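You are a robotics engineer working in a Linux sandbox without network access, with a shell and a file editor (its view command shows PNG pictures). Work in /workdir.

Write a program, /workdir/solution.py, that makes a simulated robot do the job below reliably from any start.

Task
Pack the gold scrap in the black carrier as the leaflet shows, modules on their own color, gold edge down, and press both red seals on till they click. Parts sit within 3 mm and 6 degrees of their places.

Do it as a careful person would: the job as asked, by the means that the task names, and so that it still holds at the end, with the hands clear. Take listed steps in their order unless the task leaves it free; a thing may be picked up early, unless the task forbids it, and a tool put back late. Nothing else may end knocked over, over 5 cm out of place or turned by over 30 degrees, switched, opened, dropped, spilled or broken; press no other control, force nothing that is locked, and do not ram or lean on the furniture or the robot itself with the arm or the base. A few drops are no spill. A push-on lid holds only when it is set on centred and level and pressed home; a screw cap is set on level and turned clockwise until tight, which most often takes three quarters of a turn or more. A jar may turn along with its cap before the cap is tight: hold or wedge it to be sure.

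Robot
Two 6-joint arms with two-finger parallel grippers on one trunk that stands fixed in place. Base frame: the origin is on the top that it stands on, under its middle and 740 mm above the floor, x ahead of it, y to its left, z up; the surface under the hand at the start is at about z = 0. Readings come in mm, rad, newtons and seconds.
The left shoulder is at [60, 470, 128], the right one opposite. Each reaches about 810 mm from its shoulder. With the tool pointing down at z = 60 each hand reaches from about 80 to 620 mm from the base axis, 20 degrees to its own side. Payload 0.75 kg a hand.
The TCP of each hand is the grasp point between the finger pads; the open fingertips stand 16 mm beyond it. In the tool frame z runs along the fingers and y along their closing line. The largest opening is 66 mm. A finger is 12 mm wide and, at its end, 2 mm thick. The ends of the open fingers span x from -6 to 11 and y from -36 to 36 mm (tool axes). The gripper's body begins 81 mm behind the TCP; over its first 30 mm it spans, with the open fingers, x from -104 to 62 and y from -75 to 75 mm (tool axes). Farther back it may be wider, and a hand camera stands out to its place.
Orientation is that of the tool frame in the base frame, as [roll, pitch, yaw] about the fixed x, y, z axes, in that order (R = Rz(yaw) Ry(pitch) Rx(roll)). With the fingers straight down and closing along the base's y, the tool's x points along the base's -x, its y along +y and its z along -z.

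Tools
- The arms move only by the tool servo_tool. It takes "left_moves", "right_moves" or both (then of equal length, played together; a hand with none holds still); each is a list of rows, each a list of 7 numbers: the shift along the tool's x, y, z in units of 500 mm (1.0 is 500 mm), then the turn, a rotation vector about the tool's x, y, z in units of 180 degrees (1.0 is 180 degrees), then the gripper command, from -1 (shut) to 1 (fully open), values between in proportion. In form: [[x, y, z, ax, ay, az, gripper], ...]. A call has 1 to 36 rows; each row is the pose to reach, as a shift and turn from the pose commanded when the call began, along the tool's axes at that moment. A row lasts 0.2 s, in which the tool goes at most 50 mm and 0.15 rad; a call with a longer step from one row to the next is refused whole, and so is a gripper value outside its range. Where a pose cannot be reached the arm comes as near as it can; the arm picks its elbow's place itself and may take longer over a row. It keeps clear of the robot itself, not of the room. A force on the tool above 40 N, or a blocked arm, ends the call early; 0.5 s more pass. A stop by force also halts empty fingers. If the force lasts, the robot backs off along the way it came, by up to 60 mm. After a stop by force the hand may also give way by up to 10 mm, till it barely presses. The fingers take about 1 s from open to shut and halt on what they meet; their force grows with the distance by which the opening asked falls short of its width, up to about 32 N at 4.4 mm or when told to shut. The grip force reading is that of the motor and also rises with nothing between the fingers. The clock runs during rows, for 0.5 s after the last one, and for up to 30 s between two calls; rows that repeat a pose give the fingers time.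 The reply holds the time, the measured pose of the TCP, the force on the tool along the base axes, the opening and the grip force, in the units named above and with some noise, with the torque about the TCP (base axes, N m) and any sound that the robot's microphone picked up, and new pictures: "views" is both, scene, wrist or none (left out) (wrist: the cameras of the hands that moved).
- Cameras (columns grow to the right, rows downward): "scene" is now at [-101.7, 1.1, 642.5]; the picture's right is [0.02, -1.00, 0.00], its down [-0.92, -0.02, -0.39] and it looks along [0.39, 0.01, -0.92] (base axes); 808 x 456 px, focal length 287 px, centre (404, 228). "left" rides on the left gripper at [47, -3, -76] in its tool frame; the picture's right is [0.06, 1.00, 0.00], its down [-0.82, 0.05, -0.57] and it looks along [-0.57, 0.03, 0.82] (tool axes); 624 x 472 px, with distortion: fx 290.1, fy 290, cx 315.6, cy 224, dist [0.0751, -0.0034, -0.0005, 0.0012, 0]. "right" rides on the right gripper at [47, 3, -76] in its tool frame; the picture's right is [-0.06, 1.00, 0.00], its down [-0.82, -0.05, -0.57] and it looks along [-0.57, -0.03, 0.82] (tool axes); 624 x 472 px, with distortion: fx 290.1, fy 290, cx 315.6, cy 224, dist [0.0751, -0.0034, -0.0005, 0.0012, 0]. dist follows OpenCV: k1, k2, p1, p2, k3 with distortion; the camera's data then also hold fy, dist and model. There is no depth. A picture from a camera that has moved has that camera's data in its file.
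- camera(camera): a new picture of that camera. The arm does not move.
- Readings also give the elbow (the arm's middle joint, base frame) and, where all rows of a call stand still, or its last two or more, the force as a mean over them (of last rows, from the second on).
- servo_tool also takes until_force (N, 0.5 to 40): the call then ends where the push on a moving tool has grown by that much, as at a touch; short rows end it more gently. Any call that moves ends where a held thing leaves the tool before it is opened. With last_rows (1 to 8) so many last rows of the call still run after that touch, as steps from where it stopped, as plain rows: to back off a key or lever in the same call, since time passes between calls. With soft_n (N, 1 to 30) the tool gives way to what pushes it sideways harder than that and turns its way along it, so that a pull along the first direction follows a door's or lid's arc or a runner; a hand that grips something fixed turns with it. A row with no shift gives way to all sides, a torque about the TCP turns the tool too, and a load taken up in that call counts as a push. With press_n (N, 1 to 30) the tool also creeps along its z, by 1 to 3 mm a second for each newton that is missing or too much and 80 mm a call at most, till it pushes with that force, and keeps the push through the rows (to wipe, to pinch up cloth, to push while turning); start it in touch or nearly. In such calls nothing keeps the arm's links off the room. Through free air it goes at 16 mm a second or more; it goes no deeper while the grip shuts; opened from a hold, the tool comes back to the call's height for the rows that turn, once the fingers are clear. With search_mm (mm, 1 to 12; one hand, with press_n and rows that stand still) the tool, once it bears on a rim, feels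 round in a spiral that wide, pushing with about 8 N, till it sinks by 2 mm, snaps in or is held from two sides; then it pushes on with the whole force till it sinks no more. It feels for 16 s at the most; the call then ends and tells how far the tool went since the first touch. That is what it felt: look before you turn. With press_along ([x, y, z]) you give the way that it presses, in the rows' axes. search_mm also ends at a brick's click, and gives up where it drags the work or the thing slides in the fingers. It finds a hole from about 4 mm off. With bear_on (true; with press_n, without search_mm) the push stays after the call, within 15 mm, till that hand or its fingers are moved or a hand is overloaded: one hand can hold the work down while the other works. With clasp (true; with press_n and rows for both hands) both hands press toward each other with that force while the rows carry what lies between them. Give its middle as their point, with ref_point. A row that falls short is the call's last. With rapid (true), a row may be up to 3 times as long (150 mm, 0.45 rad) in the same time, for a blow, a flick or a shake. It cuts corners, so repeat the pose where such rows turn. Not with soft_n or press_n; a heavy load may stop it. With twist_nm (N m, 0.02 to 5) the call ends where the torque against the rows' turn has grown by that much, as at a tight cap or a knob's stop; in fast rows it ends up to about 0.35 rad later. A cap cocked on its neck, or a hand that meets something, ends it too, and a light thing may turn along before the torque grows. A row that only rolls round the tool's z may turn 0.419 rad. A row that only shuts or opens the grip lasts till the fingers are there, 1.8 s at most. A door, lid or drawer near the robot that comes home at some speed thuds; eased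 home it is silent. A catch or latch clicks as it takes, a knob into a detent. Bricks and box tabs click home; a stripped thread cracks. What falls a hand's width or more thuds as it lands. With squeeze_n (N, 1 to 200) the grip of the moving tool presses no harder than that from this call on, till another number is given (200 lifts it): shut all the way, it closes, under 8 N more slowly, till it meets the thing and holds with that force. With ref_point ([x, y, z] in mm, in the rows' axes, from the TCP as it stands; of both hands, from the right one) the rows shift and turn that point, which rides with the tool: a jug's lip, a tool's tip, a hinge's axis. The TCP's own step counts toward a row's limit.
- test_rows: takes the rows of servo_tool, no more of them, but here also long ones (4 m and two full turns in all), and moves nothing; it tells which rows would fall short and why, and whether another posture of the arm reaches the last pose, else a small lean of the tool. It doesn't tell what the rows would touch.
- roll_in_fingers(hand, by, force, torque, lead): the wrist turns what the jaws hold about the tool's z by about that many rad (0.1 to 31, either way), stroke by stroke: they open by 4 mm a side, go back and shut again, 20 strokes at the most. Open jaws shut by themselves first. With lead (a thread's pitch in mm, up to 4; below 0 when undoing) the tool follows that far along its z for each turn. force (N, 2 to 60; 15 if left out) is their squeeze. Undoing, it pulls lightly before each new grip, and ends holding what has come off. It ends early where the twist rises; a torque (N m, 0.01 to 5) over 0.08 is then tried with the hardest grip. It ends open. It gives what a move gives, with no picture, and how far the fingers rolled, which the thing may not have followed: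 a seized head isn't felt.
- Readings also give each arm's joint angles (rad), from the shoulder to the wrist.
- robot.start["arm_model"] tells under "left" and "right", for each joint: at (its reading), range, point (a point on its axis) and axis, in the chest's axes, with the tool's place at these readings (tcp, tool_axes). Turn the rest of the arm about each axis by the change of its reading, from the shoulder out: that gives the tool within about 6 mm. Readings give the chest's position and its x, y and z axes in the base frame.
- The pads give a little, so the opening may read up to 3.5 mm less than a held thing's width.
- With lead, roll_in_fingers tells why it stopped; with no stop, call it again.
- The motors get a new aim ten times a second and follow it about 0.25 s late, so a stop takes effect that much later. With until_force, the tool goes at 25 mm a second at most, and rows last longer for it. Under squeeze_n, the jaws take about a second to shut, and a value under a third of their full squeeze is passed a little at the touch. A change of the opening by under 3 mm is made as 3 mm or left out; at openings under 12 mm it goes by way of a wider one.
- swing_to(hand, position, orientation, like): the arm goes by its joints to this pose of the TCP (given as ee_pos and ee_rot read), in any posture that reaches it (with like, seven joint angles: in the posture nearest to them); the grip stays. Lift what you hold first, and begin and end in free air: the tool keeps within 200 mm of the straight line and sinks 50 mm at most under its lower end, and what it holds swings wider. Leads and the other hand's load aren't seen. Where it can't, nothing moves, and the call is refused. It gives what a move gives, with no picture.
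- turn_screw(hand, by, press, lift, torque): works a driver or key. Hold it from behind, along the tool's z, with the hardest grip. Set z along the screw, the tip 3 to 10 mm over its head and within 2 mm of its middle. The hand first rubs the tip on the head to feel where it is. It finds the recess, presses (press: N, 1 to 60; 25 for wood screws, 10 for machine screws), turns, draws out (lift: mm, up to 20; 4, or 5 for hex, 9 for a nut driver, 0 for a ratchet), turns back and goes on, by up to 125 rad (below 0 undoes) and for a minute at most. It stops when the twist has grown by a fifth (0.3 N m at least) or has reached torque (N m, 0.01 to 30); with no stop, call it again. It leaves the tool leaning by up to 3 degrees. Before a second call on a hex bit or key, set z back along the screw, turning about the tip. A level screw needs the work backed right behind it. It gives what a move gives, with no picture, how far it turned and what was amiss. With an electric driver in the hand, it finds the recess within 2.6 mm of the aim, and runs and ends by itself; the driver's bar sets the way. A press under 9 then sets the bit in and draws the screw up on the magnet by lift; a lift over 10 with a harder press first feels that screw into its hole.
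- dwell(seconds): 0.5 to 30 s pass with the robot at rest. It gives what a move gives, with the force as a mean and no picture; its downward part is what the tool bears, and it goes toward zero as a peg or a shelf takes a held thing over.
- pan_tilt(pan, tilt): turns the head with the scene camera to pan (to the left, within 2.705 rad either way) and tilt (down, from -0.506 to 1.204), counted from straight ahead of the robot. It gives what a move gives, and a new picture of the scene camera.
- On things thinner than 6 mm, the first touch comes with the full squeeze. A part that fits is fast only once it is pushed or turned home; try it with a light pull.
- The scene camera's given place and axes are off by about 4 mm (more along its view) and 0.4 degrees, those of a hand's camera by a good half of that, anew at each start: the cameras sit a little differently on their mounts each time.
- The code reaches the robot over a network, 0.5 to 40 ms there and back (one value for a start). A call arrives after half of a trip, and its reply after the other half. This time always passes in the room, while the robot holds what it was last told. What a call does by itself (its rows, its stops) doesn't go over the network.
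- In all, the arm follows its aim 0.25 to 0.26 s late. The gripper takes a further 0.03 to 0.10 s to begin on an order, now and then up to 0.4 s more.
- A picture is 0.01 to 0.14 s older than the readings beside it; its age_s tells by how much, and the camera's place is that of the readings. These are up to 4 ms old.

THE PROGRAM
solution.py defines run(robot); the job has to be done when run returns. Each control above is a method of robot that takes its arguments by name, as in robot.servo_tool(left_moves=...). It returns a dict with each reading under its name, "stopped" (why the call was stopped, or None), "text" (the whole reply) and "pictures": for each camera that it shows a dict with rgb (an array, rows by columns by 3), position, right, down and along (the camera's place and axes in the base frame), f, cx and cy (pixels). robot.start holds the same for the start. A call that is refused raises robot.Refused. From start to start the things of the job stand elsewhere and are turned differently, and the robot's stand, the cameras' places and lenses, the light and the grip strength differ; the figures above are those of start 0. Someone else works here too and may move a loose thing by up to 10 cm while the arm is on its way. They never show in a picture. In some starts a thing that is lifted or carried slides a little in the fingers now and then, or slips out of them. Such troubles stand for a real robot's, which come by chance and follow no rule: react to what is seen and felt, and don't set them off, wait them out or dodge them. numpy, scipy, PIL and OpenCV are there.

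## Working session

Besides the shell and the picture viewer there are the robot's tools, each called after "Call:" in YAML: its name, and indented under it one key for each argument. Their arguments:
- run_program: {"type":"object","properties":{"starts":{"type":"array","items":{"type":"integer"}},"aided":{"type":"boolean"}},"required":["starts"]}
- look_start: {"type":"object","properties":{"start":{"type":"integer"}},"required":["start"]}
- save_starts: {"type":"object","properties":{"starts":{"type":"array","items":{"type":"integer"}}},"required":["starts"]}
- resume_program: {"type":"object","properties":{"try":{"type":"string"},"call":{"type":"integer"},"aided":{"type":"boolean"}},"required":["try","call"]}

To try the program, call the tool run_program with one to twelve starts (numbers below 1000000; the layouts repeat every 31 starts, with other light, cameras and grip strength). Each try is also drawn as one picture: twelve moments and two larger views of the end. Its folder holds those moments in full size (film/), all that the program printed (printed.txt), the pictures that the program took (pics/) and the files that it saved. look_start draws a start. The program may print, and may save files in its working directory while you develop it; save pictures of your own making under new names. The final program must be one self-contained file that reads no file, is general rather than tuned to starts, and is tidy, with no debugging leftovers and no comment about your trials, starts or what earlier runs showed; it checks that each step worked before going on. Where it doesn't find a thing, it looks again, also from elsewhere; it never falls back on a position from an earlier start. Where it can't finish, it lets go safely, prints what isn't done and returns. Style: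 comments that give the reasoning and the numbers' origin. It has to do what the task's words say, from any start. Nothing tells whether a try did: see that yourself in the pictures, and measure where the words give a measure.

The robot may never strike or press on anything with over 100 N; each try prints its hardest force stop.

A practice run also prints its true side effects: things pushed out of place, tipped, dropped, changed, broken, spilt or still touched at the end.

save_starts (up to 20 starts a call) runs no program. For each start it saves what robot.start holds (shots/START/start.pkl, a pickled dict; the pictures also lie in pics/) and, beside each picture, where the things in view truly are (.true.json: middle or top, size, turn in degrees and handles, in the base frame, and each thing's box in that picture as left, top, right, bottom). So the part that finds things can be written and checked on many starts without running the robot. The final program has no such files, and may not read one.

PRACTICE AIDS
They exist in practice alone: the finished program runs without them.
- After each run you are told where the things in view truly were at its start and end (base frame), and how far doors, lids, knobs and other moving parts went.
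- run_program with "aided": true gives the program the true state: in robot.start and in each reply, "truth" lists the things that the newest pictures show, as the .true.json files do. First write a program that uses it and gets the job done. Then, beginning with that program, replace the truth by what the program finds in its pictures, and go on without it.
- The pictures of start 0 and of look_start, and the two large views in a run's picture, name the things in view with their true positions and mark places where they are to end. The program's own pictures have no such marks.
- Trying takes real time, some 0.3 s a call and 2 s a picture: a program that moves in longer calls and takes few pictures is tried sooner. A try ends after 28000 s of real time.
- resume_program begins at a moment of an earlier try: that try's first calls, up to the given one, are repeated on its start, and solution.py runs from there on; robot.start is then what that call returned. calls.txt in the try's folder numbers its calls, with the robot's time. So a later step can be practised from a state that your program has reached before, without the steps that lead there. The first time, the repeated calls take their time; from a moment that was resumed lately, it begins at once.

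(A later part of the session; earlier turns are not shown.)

```bash
cd /workdir && cat src/s1_math.py src/s5_cell.py
```

```text
"""Pack the gold scrap: modules, chips, keeper bar, lid and seals, in the leaflet's order.

The arms' readings are off by millimetres and degrees while the seats leave
about 1 mm of play, so nothing is placed by the readings alone.  Edge models of
the things are fitted to every picture, and one Kalman filter estimates both
where the things are and how far each joint's reading is off.

Units are mm, rad and N.  A pose is a 4x4 matrix.
"""
import contextlib
import copy
import functools
import itertools
import re

import cv2
import numpy as np
from scipy.ndimage import gaussian_filter, gaussian_filter1d, maximum_filter
from scipy.spatial.distance import cdist
from scipy.spatial.transform import Rotation

# ----------------------------------------------------------------------------
# Poses
# ----------------------------------------------------------------------------
EYE = np.eye(4)
UP = np.array([0.0, 0, 1])
DEG = np.pi / 180
CUBE = np.array(list(itertools.product((-1, 1), repeat=3)))


def pose(rot=EYE[:3, :3], pos=(0, 0, 0)):
    T = np.eye(4)
    T[:3, :3], T[:3, 3] = rot, pos
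    return T


def shift(x=0.0, y=0.0, z=0.0):
    return pose(pos=(x, y, z))


def turn(axis, angle):
    """A turn about the x (0), y (1) or z (2) axis."""
    T = np.eye(4)
    i, j = (axis + 1) % 3, (axis + 2) % 3
    T[i, i] = T[j, j] = np.cos(angle)
    T[j, i] = np.sin(angle)
    T[i, j] = -T[j, i]
    return T


def inv(T):
    return pose(T[:3, :3].T, -T[:3, :3].T @ T[:3, 3])


def apply(T, points):
    return np.asarray(points, float) @ T[:3, :3].T + T[:3, 3]


def apply_each(poses, points):
    return np.einsum("nij,kj->nki", poses[:, :3, :3], points) + poses[:, None, :3, 3]


def turned_about(rotations, points, places):
    """The poses with these rotations that bring these points to these places."""
    poses = np.tile(EYE, (len(rotations), 1, 1))
    poses[:, :3, :3], poses[:, :3, 3] = rotations.as_matrix(), places - rotations.apply(np.array(points))
    return poses


def rotvec(T):
    sine = np.array([T[2, 1] - T[1, 2], T[0, 2] - T[2, 0], T[1, 0] - T[0, 1]]) / 2
    angle = np.arctan2(norm(sine), (T[0, 0] + T[1, 1] + T[2, 2] - 1) / 2)
    return sine / np.sinc(angle / np.pi) if angle < 3 else Rotation.from_matrix(T[:3, :3]).as_rotvec()


def nudged(T, d):
    """T shifted by d[:3] and turned by d[3:] about its own origin, both in its parent's axes."""
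    return pose(cv2.Rodrigues(np.array(d[3:], float))[0] @ T[:3, :3], T[:3, 3] + d[:3])


def gap(A, B):
    """The nudge that takes B to A."""
    return np.r_[A[:3, 3] - B[:3, 3], rotvec(A[:3, :3] @ B[:3, :3].T)]


def raised(T, height):
    return shift(z=height) @ T


def flattened(T):
    """T set level on the table."""
    return shift(*T[:2, 3]) @ turn(2, np.arctan2(T[1, 0], T[0, 0]))


def norm(v):
    return np.linalg.norm(v, axis=-1)


def unit(v):
    return v / (norm(v)[..., None] + 1e-12)


def in_parts(function, items, size):
    """function(items), worked out part by part to save memory."""
    return np.concatenate([function(items[i:i + size]) for i in range(0, len(items), size)])


# ----------------------------------------------------------------------------
# Arm kinematics (link lengths and joint ranges as robot.start["arm_model"] gives them)
# ----------------------------------------------------------------------------
DOWN = turn(1, np.pi)               # fingers down, hand camera on the robot's side
UPPER_ARM = np.array([60.0, 0, 300])
FOREARM, HAND = 300.0, 199.74
JOINT_MIN = np.array([-3.0, -1.75, 0.45, -3.0, 0.25, -3.0])  # elbow and wrist are kept off
JOINT_MAX = np.array([3.0, 1.18, 3.05, 3.0, 2.15, 3.0])      # their singular, straight poses


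def forward(shoulder, q):
    upper = turn(2, q[0]) @ turn(1, q[1])
    fore = upper @ shift(*UPPER_ARM) @ turn(1, q[2]) @ shift(z=FOREARM)
    return shift(*shoulder) @ fore @ turn(2, q[3]) @ turn(1, q[4]) @ turn(2, q[5]) @ shift(z=HAND)


def inverse(shoulder, T):
    """Elbow-up joint angles for a tool pose; out of reach, those of the stretched arm."""
    wrist = T[:3, 3] - T[:3, 2] * HAND - shoulder
    upper, bend = norm(UPPER_ARM), np.arctan2(UPPER_ARM[0], UPPER_ARM[2])
    elbow = np.arccos(np.clip((wrist @ wrist - upper ** 2 - FOREARM ** 2) / (2 * upper * FOREARM), -1, 1))
    q0 = np.arctan2(wrist[1], wrist[0])
    q1 = (np.arctan2(norm(wrist[:2]), wrist[2]) - bend
          - np.arctan2(FOREARM * np.sin(elbow), upper + FOREARM * np.cos(elbow)))
    q2 = elbow + bend
    M = (turn(2, q0) @ turn(1, q1 + q2))[:3, :3].T @ T[:3, :3]
    return np.array([q0, q1, q2, np.arctan2(M[1, 2], M[0, 2]), np.arccos(np.clip(M[2, 2], -1, 1)),
                     np.arctan2(M[2, 1], -M[2, 0])])


# ----------------------------------------------------------------------------
# The work cell: what is where, and how to move among it
# ----------------------------------------------------------------------------
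HEAD_ERROR = np.array([4, 4, 6, 0.008, 0.008, 0.008])       # 4 mm and 0.4 degrees, as specified
HEAD_TILT = 1.15                                            # shows the table from the trunk to its far edge
STANDING = np.array([2, 2, 0.2, 0.008, 0.008, 0.02])         # a module can lean in its slot


class Cell:
    def __init__(self, robot):
        self.robot, self.kalman = robot, Filter()
        self.arms = [Arm(robot.start, self.call, self.kalman, side) for side in ("left", "right")]
        self.head_error = self.kalman.add(HEAD_ERROR)
        self.view_errors = [self.kalman.add(PLAY) for _ in range(5)]    # of the pictures of one hunt
        self.things, self.carrier, self.clicked = [], None, False
        stand = Shape()
        for half, top in ((54, 45), (40, 110), (32, 700)):      # the trunk: foot, joint and post
            stand.box(0, 0, half, half, 0, top)
        for arm in self.arms:
            stand.box(*arm.shoulder[:2], 100, 100, 0, 25)
            stand.box(*arm.shoulder[:2], 60, 60, 0, 170)
        self.fixtures = [(EYE, stand.boxes)]

    def call(self, control, **arguments):
        """Use one of the robot's controls.  Both arms are read each time: an idle one creeps by millimetres."""
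        try:
            reply = getattr(self.robot, control)(**arguments)
        except self.robot.Refused as refusal:
            raise Trouble(f"the robot refuses: {refusal}") from refusal
        for arm in self.arms:
            arm.read(reply)
        for sound in re.findall("snap|click|pop", " ".join(re.findall("heard.*", reply["text"]))):
            self.clicked = sound != "pop"       # a seal pops as it is pulled off
        return reply

    def other(self, arm):
        return self.arms[arm is self.arms[0]]

    def all(self, kind):
        return [t for t in self.things if t.kind == kind]

    def obstacles(self, without=(), beside=None):
        """Everything that is not in a hand; beside an arm, the other arm and its load as well."""
        placed = [(t.world(), t.shape.boxes) for t in self.things if t not in without
                  and (beside is None or t is not beside.held) and (t is self.carrier or not t.lost)]
        if beside is None:
            return Obstacles(self.fixtures + placed)
        other = self.other(beside)
        return Obstacles(self.fixtures + placed, other.balls(other.q, gripper_balls(other.width)))

    # -- moving ---------------------------------------------------------------
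    def make_room(self, arm, T):
        """Send the other arm away if it is idle and stands near where this one is to work."""
        other = self.other(arm)
        if not other.held and ball_clearance(arm.work_space(T), other.balls(other.q, gripper_balls(OPEN))) < 15:
            self.park(other)

    def way(self, arm, T):
        """The plainest way to T that keeps clear of everything: (mm to spare, joint path)."""
        gripper = gripper_balls(max(arm.width, arm.opening))
        if arm.held:
            load = apply(arm.held.local(), arm.held.shape.surface(arm.held.shape.extent / 14 + 3))
            gripper = np.vstack([gripper, np.c_[load, np.zeros(len(load))]])
        obstacles, start, goal = self.obstacles(beside=arm), arm.world(), arm.joints(T)

        def clearance(q):
            return obstacles.clearance(arm.balls(q, gripper))

        # Things may have been moved since they were seen, so a long way is at least as high as any of them.
        levels = (0 if norm(gap(T, start)[:3]) < 80 else 125, 170, 240)
        fold, stretch = np.array([0, -0.3, 0.2, 0, 0.1, 0]), np.array([0, 0.4, -0.7, 0, 0.3, 0])
        random, best = np.random.default_rng(0), (-np.inf, None)
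        detours = list(itertools.product(levels, [0.5], (0 * fold, fold, stretch, 2 * fold, 2 * stretch)))
        detours += [(random.choice(levels), random.uniform(0, 1, 6), size * random.normal(size=6))
                    for size in np.linspace(0.1, 0.6, 250)]     # each joint moves early or late, and swerves
        for level, share, swerve in detours:
            a, b = (np.clip(arm.joints(raised(P, max(0, level - P[2, 3]))), JOINT_MIN, JOINT_MAX) for P in (start, T))
            path = [arm.q, a, np.clip(a + share * (b - a) + swerve, JOINT_MIN, JOINT_MAX), b, goal]
            if forward(arm.shoulder, path[2])[2, 3] < level - 40:
                continue
            steps = np.vstack([np.linspace(p, q, int(abs(q - p).max() / 0.03) + 2) for p, q in zip(path, path[1:])])
            # Near either end the way need only be as free as that end is.
            ends = [(q, clearance(q)) for q in (arm.q, goal)] + [(q, max(3, clearance(q))) for q in (a, b)]
            need = np.minimum(18, np.min([free - 2 + 80 * norm(steps - q) for q, free in ends], 0))
            spare = np.inf
            for i in random.permutation(len(steps)):
                spare = min(spare, clearance(steps[i]) - need[i])
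                if spare <= best[0]:
                    break
            if spare > best[0]:
                best = (spare, [q for p, q in zip(path, path[1:]) if norm(q - p) > 1e-3])
            if spare >= 0:
                break
        return best

    def travel(self, arm, T, yielding=False):
        other = self.other(arm)
        spare, path = self.way(arm, T)
        if spare < 0 and not (yielding or other.parked or other.held and other.world()[2, 3] < 150):
            with contextlib.suppress(Trouble):
                self.park(other, yielding=True)
            spare, path = self.way(arm, T)
        if spare < -12:
            raise Trouble(f"the {arm.side} arm has no free way")
        arm.follow(path + path[-1:] * 2)        # the last two rows let the arm come to rest

    def park(self, arm, yielding=False):
        if not arm.parked:
            self.travel(arm, arm.park_pose(), yielding)
            arm.swing(arm.park_pose())      # an absolute pose, so the aim is known exactly again
            arm.parked = True

    # -- looking --------------------------------------------------------------
    def look(self, arm):
        picture = self.robot.camera(camera=arm.side)["pictures"][arm.side]
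        arm.locate(camera_pose(picture) @ inv(arm.mount))
        view = View(picture, lambda x=None: arm.world(x) @ arm.camera_mount(x),
                    np.r_[arm.unknowns(), arm.mount_error], [self.other(arm)])
        if not arm.calibrated and arm.width > OPEN - 1:
            fit = Fit(self.kalman, view, arm.fingers, [])
            if fit.share > 0.6:
                self.kalman.accept(fit)
        view.mask_fingers(arm.camera_mount(), max(arm.width, 0))
        return view

    def overview(self, pan=0.0):
        """A picture from the head, with the hands out of the way."""
        for arm in self.arms:
            self.park(arm)
        picture = self.call("pan_tilt", pan=pan, tilt=HEAD_TILT)["pictures"]["scene"]
        given = camera_pose(picture)
        return View(picture, lambda x=None: given @ nudged(EYE, (self.kalman.x if x is None else x)[self.head_error]),
                    self.head_error)

    def viewpoint(self, point, distances, arms, cost, busy=None):
        """The cheapest (arm, pose) with the point in sight above the fingers; None if there is none."""
        options, gripper = [], gripper_balls(OPEN)
        obstacles, screens = self.obstacles(), self.obstacles(without=[arm.held for arm in self.arms])
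        for arm, distance in itertools.product(arms, distances):
            sight = shift(0.3 * distance - 47, 0, 76 - 0.95 * distance)     # 17 degrees off the tool's axis
            for heading, lean in itertools.product(np.arange(0, 360, 20) * DEG, np.array([0, 15, 30, 45]) * DEG):
                T = shift(*point) @ turn(2, heading) @ DOWN @ turn(1, -lean) @ sight
                q = arm.joints(T)
                options.append((strain(q) + 0.3 * norm(q - arm.q) + arm.parked + cost(T @ arm.mount), arm, T))
        for _, arm, T in sorted((o for o in options if o[0] < np.inf), key=lambda option: option[0]):
            balls, ray = arm.balls(arm.joints(T), gripper), np.linspace(apply(T, arm.mount[:3, 3]), point, 30)[:-8]
            if (obstacles.clearance(balls) >= 15 and screens.clearance(np.c_[ray, np.zeros(22)]) > 0
                    and (busy is None or ball_clearance(balls, busy) >= 20)):
                return arm, T
        return None

    def look_at(self, point, distance, arms=None, unlike=(), slant=0.0):
        """A picture of the point from about slant off the upright, and well away from these earlier camera poses."""
        def cost(camera):
            ray = unit(camera[:3, 3] - point)
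            apart = np.array([norm(unit(P[:3, 3] - point) - ray) for P in unlike])
            if (apart < 0.35).any() or any(norm(rotvec(inv(P) @ camera)) < 0.7 for P in unlike):
                return np.inf
            return 2 * abs(np.arccos(ray[2]) - slant) + 4 * slant * np.exp(-2 * apart ** 2).sum()

        found = self.viewpoint(point, [distance], arms or [arm for arm in self.arms if not arm.held], cost)
        if not found:
            raise Trouble("no hand camera can get a view of the place")
        arm, T = found
        if not self.other(arm).held:
            self.park(self.other(arm))
        arm.opening = OPEN
        self.travel(arm, T)
        return self.look(arm)

    def track(self, view, thing, doubt=PUSHED, enough=0.5, guess=None):
        """Refine a thing that may have moved by doubt: whether it was seen, or None if it is out of sight."""
        fit = Fit(self.kalman, view, thing, self.things)
        seen = fit.share > min(enough, 0.45)    # shadows swallow edges, and chance does not put them where expected
        if fit.share < 0.9 and doubt is not None:
            loosened, moved = self.refit(view, thing, doubt, guess)
            if moved.evidence > fit.evidence + 0.15 * abs(fit.evidence) + 0.4 and moved.share > enough:
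                self.kalman.P, fit, seen = loosened.P, moved, True
        if seen:
            self.kalman.accept(fit)
        return None if fit.expected < 12 else seen

    def refit(self, view, thing, doubt, guess):
        """The filter and the fit on the assumption that the thing has moved by about doubt."""
        loosened, aliases = Filter(self.kalman), []
        loosened.loosen(thing.block, doubt)
        if thing.kind in MODULES:
            facing = abs(unit(view.world()[:3, 3] - thing.centre()) @ thing.world()[:3, 1]) > 0.5
            if facing or not isinstance(thing.parent, Arm):     # edge on, the fingers hide a held one's end
                loosened.loosen(thing.block, np.r_[12 * thing.local()[:3, 0], 0, 0, 0][None])
            if facing:      # the row of packages also fits when it is shifted by one or two
                aliases = [shift(k * PITCH) for k in (-2, -1, 1, 2)]
        fits = [Fit(loosened, view, thing, self.things, guess)]
        T = view.world() @ fits[0].relative(fits[0].x)
        fits += [Fit(loosened, view, thing, self.things, T @ alias) for alias in aliases]
        return loosened, max(fits, key=lambda fit: fit.evidence - fit.surprise / 10)

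    def known(self, besides):
        return [t for t in self.things if besides not in (t, t.parent) and not t.lost]

    def candidates(self, view, thing):
        """Rough poses at which the thing may stand upright in a picture from the head."""
        shape, height = thing.shape, PEDESTAL_TOP * (thing.kind in CHIP_HALF)
        if thing in self.things and shape.extent > 100:     # moved by 10 cm at most
            yield align(view, shape, flattened(thing.world()), 125, 45)[1]
        reach, tried = max(8, 0.55 * shape.blob), []
        for seed in seeds(view, shape, height + shape.anchor[2], self.known(thing)):
            if len(tried) < 8 and all(norm(seed - earlier) > 0.7 * reach for earlier in tried):
                tried.append(seed)
                yield align(view, shape, shift(*(seed - shape.anchor)), reach, shape.period / 2)[1]

    def detect(self, view, thing, enough=0.55):
        """Seek an upright thing of this kind that is not yet accounted for, and place the thing there."""
        others = self.known(thing)
        alike = twins(thing, others)
        taken = Obstacles(self.fixtures + [(t.world(), t.shape.boxes) for t in others])
        best, before, eye = (enough, None), (thing.base, thing.parent), view.world()[:3, 3]
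        doubt = LEVEL if thing.kind in CHIP_HALF else RESTING
        for T in self.candidates(view.without(bodies(alike)), thing):
            trial = Filter(self.kalman)
            trial.forget(thing.block, doubt)
            thing.base, thing.parent = T, None
            fit = Fit(trial, view, thing, self.things)
            centre, X = thing.centre(fit.x), fit.relative(fit.x)
            twin = any(norm(np.cross(t.centre() - eye, unit(centre - eye))) < t.shape.boxes[0, 3:5].min() + 6
                       for t in alike)
            load = [(X @ t.local(), t.shape.boxes) for t in self.things if t.parent is thing]
            whole = len(view.outline(thing.shape, X, load, masked=False)[0])
            merit = min(fit.share, fit.hits / (0.6 * whole + 3))        # most of it must show
            if merit > best[0] and not twin and taken.clearance(np.array([[*centre[:2], max(centre[2], 1), 0]])) > 0.5:
                best = (merit, T)
            if best[0] > 0.85:
                break
        thing.base, thing.parent = before
        if best[1] is None:
            return False
        thing.put(best[1], doubt)
        self.kalman.accept(Fit(self.kalman, view, thing, self.things))
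        return True

    def seen_from_head(self, thing, near):
        return any(self.detect(self.overview(pan), thing) for pan in (0, 0.35 * np.sign(near[1] + 1e-6)))

    def views_round(self, spot, distance):
        """Pictures of spot(), from above and then from all sides, which stay valid when the arm moves on."""
        cameras = []
        for block in self.view_errors:
            view = self.look_at(spot(), distance, unlike=cameras, slant=0.7 * bool(cameras))
            if self.carrier and not self.carrier.lost:      # it tells where the camera really is
                self.track(view, self.carrier, PUSHED, 0.6)
            cameras.append(view.world())
            self.kalman.forget(block, PLAY)
            view.world = lambda x=None, T=cameras[-1], i=block: nudged(T, (self.kalman.x if x is None else x)[i])
            view.unknowns, view.hands = block, []
            yield view

    def hunt(self, thing, spot, hopeful):
        """Seek the thing round a spot; unless hopeful, only if the first picture shows some of its colour there."""
        middle = spot = np.r_[spot[:2], max(15, thing.shape.core[:, 2].mean())]
        hunt, last = Hunt(thing, self.known(thing), middle, thing in self.things), thing.world()
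        with contextlib.suppress(Trouble):      # some spots are out of the cameras' reach
            for count, view in enumerate(self.views_round(lambda: spot, 210 + thing.shape.extent / 2), 1):
                hunt.add(view)
                densest = hunt.densest()
                if densest is None and count == 1 and not hopeful:
                    break
                if densest is not None and thing.kind != "lid":     # the carrier is as black as the lid's handle
                    spot = densest
                if count >= 3 and hunt.conclude(self.kalman, last):
                    # At the edge of the pictures or of the grid, a thing is easily taken the wrong way round.
                    return norm((thing.centre() - middle)[:2]) < 100 or self.hunt(thing, thing.centre(), True)
        return False

    def spots(self, thing, near):
        """(spot, hopeful): where it was last, then where the head suspects it, then outward over the whole table."""
        if thing.kind == "lid" and self.seen_from_head(thing, near):
            yield thing.centre(), True
        if thing in self.things:
            yield near, True
        known = self.known(thing)
        suspects = seeds(self.overview().without(bodies(twins(thing, known))), thing.shape, 18, known)[:12]
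        yield from zip(sorted(suspects, key=lambda spot: norm((spot - near)[:2]) > 250), (True, False, False, False))
        grid = [np.array([x, y, 0.0]) for x in (110, 310, 510) for y in range(-500, 501, 200)]
        yield from ((spot, False) for spot in sorted(grid, key=lambda spot: norm(spot - near)))

    def find(self, thing, near):
        """Find a thing anew.  The carrier can only slide, and the head sees it well enough."""
        if not (self.seen_from_head(thing, near) if thing.kind == "carrier" else
                any(self.hunt(thing, *spot) for spot in self.spots(thing, near))):
            raise Trouble(f"the {thing.kind} is nowhere to be seen")
        thing.lost = False
        if thing not in self.things:
            self.things.append(thing)

    # -- the first survey -----------------------------------------------------
    def survey_table(self):
        view, missing = self.overview(), []
        counts = {"carrier": 1, "leaflet": 1, "rack": 1, "lid": 1, "bar": 1, "seal": 2, "large chip": 2}
        for kind, count in counts.items():
            for _ in range(count - len(self.all(kind))):
                thing = Thing(self.kalman, kind, EYE)
                found = self.detect(view, thing, 0.45)
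                (self.things if found else missing).append(thing)
        for thing in missing:
            if thing.kind != "leaflet":
                self.find(thing, TABLE_MIDDLE)
            elif self.seen_from_head(thing, TABLE_MIDDLE):      # it matters only as an obstacle
                self.things.append(thing)
        self.carrier = self.all("carrier")[0]

    def calibrate(self, arm):
        """Two views of the carrier tell most of what this arm's readings are off by."""
        seen = []
        for radius in (60, 20, 20, 20):
            view = self.look_at(self.carrier.world()[:3, 3], 300, [arm], seen)
            guess = align(view, self.carrier.shape, self.carrier.world(), radius, 10)[1]
            if self.track(view, self.carrier, PUSHED, 0.7, guess):
                seen.append(view.world())
            else:
                self.find(self.carrier, self.carrier.world()[:3, 3])
            if len(seen) == 2:
                arm.calibrated = True
                return
        raise Trouble(f"the {arm.side} camera does not see the carrier")

    def survey_rack(self):
        rack, seen = self.all("rack")[0], []
        for _ in range(3):
            view = self.look_at(rack.world()[:3, 3], 220, unlike=seen)
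            seen.append(view.world())
            self.track(view, rack, PUSHED, 0.3)
            for y in RACK_Y:
                T = rack.world() @ shift(0, y, RACK_FLOOR)
                if all(norm(t.world()[:3, 3] - T[:3, 3]) > 12 for t in self.things if t.kind in MODULES):
                    score, T, kind = max(((*align(view, SHAPES[kind], T, 8, 3), kind) for kind in MODULES),
                                         key=lambda option: option[0])
                    T = T @ shift(-(inv(rack.world()) @ T)[0, 3])       # it stands in the rack's middle
                    module = Thing(self.kalman, kind, T, STANDING)
                    if score > 0.25 and self.track(view, module, STANDING, 0.25):
                        self.things.append(module)
            if all(len(self.all(kind)) == 3 for kind in MODULES):
                break
        for kind in MODULES:    # one that is not in the rack is looked for when its turn comes
            for _ in range(3 - len(self.all(kind))):
                self.things.append(Thing(self.kalman, kind, rack.world()))
                self.things[-1].lost = True
        self.things.remove(rack)
        self.fixtures.append((rack.world(), rack.shape.boxes))

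    def survey_chips(self):
        """The head sees the small chips poorly, but they wait among the large ones."""
        for chip in self.all("large chip"):
            self.track(self.look_at(chip.centre(), 200), chip)
        while len(self.all("small chip")) < 2:
            self.find(Thing(self.kalman, "small chip", EYE), np.mean([t.centre() for t in self.all("large chip")], 0))
        for kind in CHIP_HALF:      # the foam blocks stay when the chips have left
            self.fixtures += [(shift(*t.world()[:2, 3]), np.array([[0, 0, 2, 40, 45, 2], [0, 0, 8, 11, 11, 7.5]]))
                              for t in self.all(kind)]
```

```bash
cd /workdir && cat src/s6_plan.py
```

```text
# ----------------------------------------------------------------------------
# Choosing arms and grasps
# ----------------------------------------------------------------------------
HOVER = 60.0                        # this far above a grasp or a seat, a load clears the carrier's posts
LEANS = np.arange(-50, 51, 10) * DEG       # the steepest serve only to turn a fallen thing over


class Grasp:
    """A pinch: the tool's pose in the thing's frame, and the opening before and after."""

    def __init__(self, tips, facing, lean, width, opening, cost=0.0, places=True):
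        # Leaning lowers one corner of the 10 mm wide tips, so they are raised by as much.
        self.T = shift(*tips) @ facing @ shift(z=-5 * abs(np.sin(lean))) @ turn(1, lean) @ shift(*-TIP)
        self.width, self.opening, self.cost = width, opening, cost + (lean / (25 * DEG)) ** 2
        self.places = places and abs(lean) < 45 * DEG       # whether the thing can be seated from this grasp
        self.on_rim = width < 5     # a module then shows its own hand's camera too little to be tracked


def side_grasps(places_x, depths, height):
    """For a long thing that has fallen on its side: across its height, to be passed to the other hand."""
    return [Grasp((x, side * depth, height / 2), turn(0, side * np.pi / 2) @ turn(2, half) @ DOWN, lean,
                  height, height + play, depths[0] - depth + 12 - play, places=False)
            for x, depth, side, half, lean, play
            in itertools.product(places_x, depths, (-1, 1), (0, np.pi), LEANS[1::2], (12, 7))]


@functools.lru_cache(None)
def grasps(kind):
    quarters, over = [turn(2, k * np.pi / 2) @ DOWN for k in range(4)], turn(0, np.pi)
    if kind in MODULES:
        # On the bare strip under the top edge, and off the middle: there the fingers miss the
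        # posts, and the camera can see the near end.  Neighbours stand 20 mm apart.
        return [Grasp((x, 0, MODULE_HEIGHT - 11), facing, lean, 3.0, 16, (abs(x) - 32) / 30, x * facing[0, 0] > 0)
                for x, facing, lean in itertools.product((-54, -44, -32, 32, 44, 54), quarters[::2], LEANS[1:-1])
                ] + side_grasps((-55, -30, 0, 30, 55), (3, 1, -1), MODULE_HEIGHT)
    if kind in CHIP_HALF:           # as deep as whatever the chip lies on allows; from below if it is upside down
        width = 2 * CHIP_HALF[kind]
        return [Grasp((0, 0, z), side @ facing, lean, width, width + play, cost + 11 - play, side is EYE)
                for z, side, cost in ((1.2, EYE, 0), (3.5, EYE, 3.5), (6.5, over, 0))
                for facing, lean, play in itertools.product(quarters, LEANS, (11, 6))]
    if kind == "seal":
        return [Grasp((0, 0, z), side @ turn(2, k * np.pi / 8) @ DOWN, lean, 2 * SEAL_RADIUS, 32, 0, side is EYE)
                for z, side in ((7.5, EYE), (9.5, over)) for k in range(16) for lean in LEANS]
    if kind == "bar":               # it is the same upside down
        return ([Grasp((x, 0, 4), facing, lean, 15.8, 34, abs(x) / 8) for x in (0, -40, 40) for facing in quarters[::2]
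                 for lean in LEANS] + side_grasps((-50, 50), (4,), BAR_HEIGHT))
    return [Grasp((0, 0, LID_TOP + 3), facing, lean, 18, 34) for facing in quarters[::2] for lean in LEANS]


def turned_copies(kind, T):
    """All the poses in which a thing looks the same as in T."""
    count = min(16, 360 // SHAPES[kind].period)
    return [T @ turn(2, 2 * np.pi * k / count) for k in range(count)]


def reach_cost(arm, T):
    return max(strain(arm.joints(T)), strain(arm.joints(raised(T, HOVER))))


def cheapest(options, extra, patience=20000):
    """The best of (cost, ...) options once a slow extra cost is added; None if all are infinite."""
    best = (np.inf, None)
    for option in sorted(options, key=lambda option: option[0])[:patience]:
        if option[0] >= best[0]:
            break
        cost = option[0] + extra(*option[1:])
        if cost < best[0]:
            best = (cost, *option[1:])
    return best if best[0] < np.inf else None


class Planner:
    """Ways to bring one thing from where it is to one of its goals."""

    def __init__(self, cell, thing):
        self.cell, self.thing, self.grasps = cell, thing, grasps(thing.kind)
        self.obstacles, self.surface = cell.obstacles(without=[thing]), thing.shape.surface(20)
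        self.holds = [(0, arm, arm.grasp) for arm in cell.arms if arm.held is thing] or self.stances(thing.world())

    def crowding(self, arm, T, grasp):
        """What it costs that the hand comes close to other things as it holds the thing in pose T.

        The models err on the safe side, so a slight overlap is a last resort rather than ruled out.
        """
        q = arm.joints(T @ grasp.T)
        wide, shut = (self.obstacles.clearance(arm.balls(q, gripper_balls(w))) for w in (grasp.opening, grasp.width))
        overlap = max(0.3 - wide, -shut)
        return np.inf if overlap > 3 else 3 * max(0, 1 - wide / 6) ** 2 + (overlap > 0) * (25 + 5 * overlap)

    def distrust(self, arm, T):
        """What has failed is apt to fail again, and so is anything within some 40 mm and 35 degrees of it."""
        return sum(5 * np.exp(-((gap(T, P) / np.repeat([40, 0.6], 3)) ** 2).sum())
                   for other, P in self.thing.shunned if other is arm)

    def risk(self, arm, T, grasp):
        return self.crowding(arm, T, grasp) + self.distrust(arm, T @ grasp.T)

    def stances(self, T):
        """(cost, arm, grasp) for each way to get at the thing in pose T, from no more than 60 degrees aside."""
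        options = [(reach_cost(arm, T @ g.T) + g.cost + 0.3 * arm.parked, arm, g)
                   for g in self.grasps if (T @ g.T)[2, 2] < -0.5 for arm in self.cell.arms]
        options = [(cost + self.risk(arm, T, g), arm, g) for cost, arm, g in options if cost < np.inf]
        return [option for option in options if option[0] < np.inf]

    def direct(self, holds, goals):
        """(cost, arm, grasp, goal): the arm that picks the thing up also sets it down."""
        options = [(cost + reach_cost(arm, goal @ g.T), arm, g, goal)
                   for cost, arm, g in holds if g.places for goal in goals]
        return cheapest(options, lambda arm, g, goal: self.risk(arm, goal, g))

    def free_spots(self, apart):
        """Places on the table, so far apart, with room round the thing; those easiest for both arms first."""
        outline = self.thing.shape.surface(10)
        outline = np.c_[outline[:, :2], np.full(len(outline), 30), np.full(len(outline), 28)]
        low = outline - (0, 0, 27, 28)
        spots = [shift(x, y) @ turn(2, a) for x in range(100, 460, 20) for y in range(-500, 501, 20)
                 for a in (0, np.pi / 2)]
        spots = [T for T in spots if self.obstacles.clearance(moved_balls(T, outline)) > 0
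                 and self.obstacles.clearance(moved_balls(T, low * (1.5, 1.5, 1, 1))) > 2]
        chosen = []
        for T in sorted(spots, key=lambda T: max(norm(T[:3, 3] - arm.shoulder) for arm in self.cell.arms)):
            if all(norm(T[:3, 3] - P[:3, 3]) > apart or T[0, 0] != P[0, 0] and self.thing.shape.period > 90
                   for P in chosen):
                chosen.append(T)
        return chosen

    def relay(self, goals):
        """(cost, arm, grasp, spot): set it down on a free spot from which either arm can go on."""
        options = []
        for spot in self.free_spots(25)[:30]:
            first = self.direct(self.holds, turned_copies(self.thing.kind, spot))
            second = first and self.direct(self.stances(spot), goals)
            if second:
                options.append((first[0] + second[0], *first[1:]))
            if len(options) == 6:
                break
        return min(options, key=lambda option: option[0], default=None)

    def laid(self, grasp, lean):
        """(cost, pose) of the thing on the table under a tool that leans so: upright and low is best."""
        middle = self.thing.shape.boxes[0, :3]
        T = pose((DOWN @ turn(1, lean) @ inv(grasp.T))[:3, :3])
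        T = shift(*-apply(T, middle)) @ T
        T = raised(T, -apply(T, self.surface)[:, 2].min())
        return 20 * np.arccos(np.clip(T[2, 2], -1, 1)) + apply(T, middle)[2] / 3, T

    def resting(self):
        """(cost, arm, grasp, pose): onto a free spot, so that leaning the tool now and next time sets it upright."""
        # A long thing must lie along its spot; the others may face any way.
        headings = np.arange(0, 360, 180 if self.thing.shape.period > 90 else 30) * DEG
        spots = [spot @ turn(2, heading) for spot in self.free_spots(70)[:12] for heading in headings]

        @functools.lru_cache(None)
        def promise(grasp):
            return min(self.laid(grasp, lean)[0] for lean in LEANS)

        def placings(cost, arm, grasp, T):
            options = [(cost + reach_cost(arm, spot @ T @ grasp.T), arm, grasp, spot @ T) for spot in spots]
            options = [(cost + self.crowding(arm, P, grasp), arm, grasp, P) for cost, *_, P in options if cost < np.inf]
            return [option for option in options if option[0] < np.inf]

        def onward(_arm, _grasp, T):
            return min((cost + promise(g) for cost, _, g in self.stances(T)), default=200)

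        ways = [(cost + extra, arm, grasp, T) for cost, arm, grasp in self.holds
                for extra, T in (self.laid(grasp, lean) for lean in LEANS)]
        ways = (placings(*way) for way in sorted(ways, key=lambda way: way[0])[:200])
        options = sum(itertools.islice(filter(None, ways), 4), [])
        sample = np.random.default_rng(0).permutation(len(options))[:60]       # looking ahead is slow
        return cheapest([options[i] for i in sample], onward)

    def handover(self, goals):
        """(cost, giver, grasp, meeting pose, taker's grasp): pass the thing from hand to hand."""
        takes = [take for goal in goals for take in self.stances(goal) if take[2].places]
        # A taker that does not reach the goal can at least pass it back into a good grasp.
        takes += [(15 + g.cost, arm, g) for arm in self.cell.arms for g in self.grasps if g.places]

        @functools.lru_cache(None)
        def hand(grasp):
            return moved_balls(grasp.T, gripper_balls(grasp.opening))

        options = [(a + b, giver, give, take) for a, giver, give in sorted(self.holds, key=lambda hold: hold[0])[:80]
                   for b, taker, take in takes if taker is not giver and ball_clearance(hand(give), hand(take)) >= 14]
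        best = cheapest(options, lambda *option: (self.meeting(*option) or [np.inf])[0], 500)
        return best and (*best[:3], self.meeting(*best[1:])[1], best[3])

    @functools.lru_cache(None)
    def meeting(self, giver, give, take):
        """(cost, pose of the thing) at which both hands can hold it at ease, low over the table."""
        taker, options = self.cell.other(giver), []
        up = -unit(give.T[:3, 2] + take.T[:3, 2])
        level = pose(Rotation.align_vectors([[0, 0, 1]], [up])[0].as_matrix())
        for x, y, heading in itertools.product((190, 250, 310), (-60, 0, 60), np.arange(0, 360, 20) * DEG):
            T = shift(x, y, 85) @ turn(2, heading) @ level
            postures = giver.joints(raised(T @ give.T, 30)), taker.joints(raised(T @ take.T, 50))
            options.append((sum(map(strain, postures)), T))

        def extra(T):
            a, b = (arm.balls(arm.joints(T @ g.T), gripper_balls(g.opening))
                    for arm, g in ((giver, give), (taker, take)))
            return 0 if min(ball_clearance(a, b), self.obstacles.clearance(np.vstack([a, b]))) >= 14 else np.inf
        return cheapest(options, extra)
```

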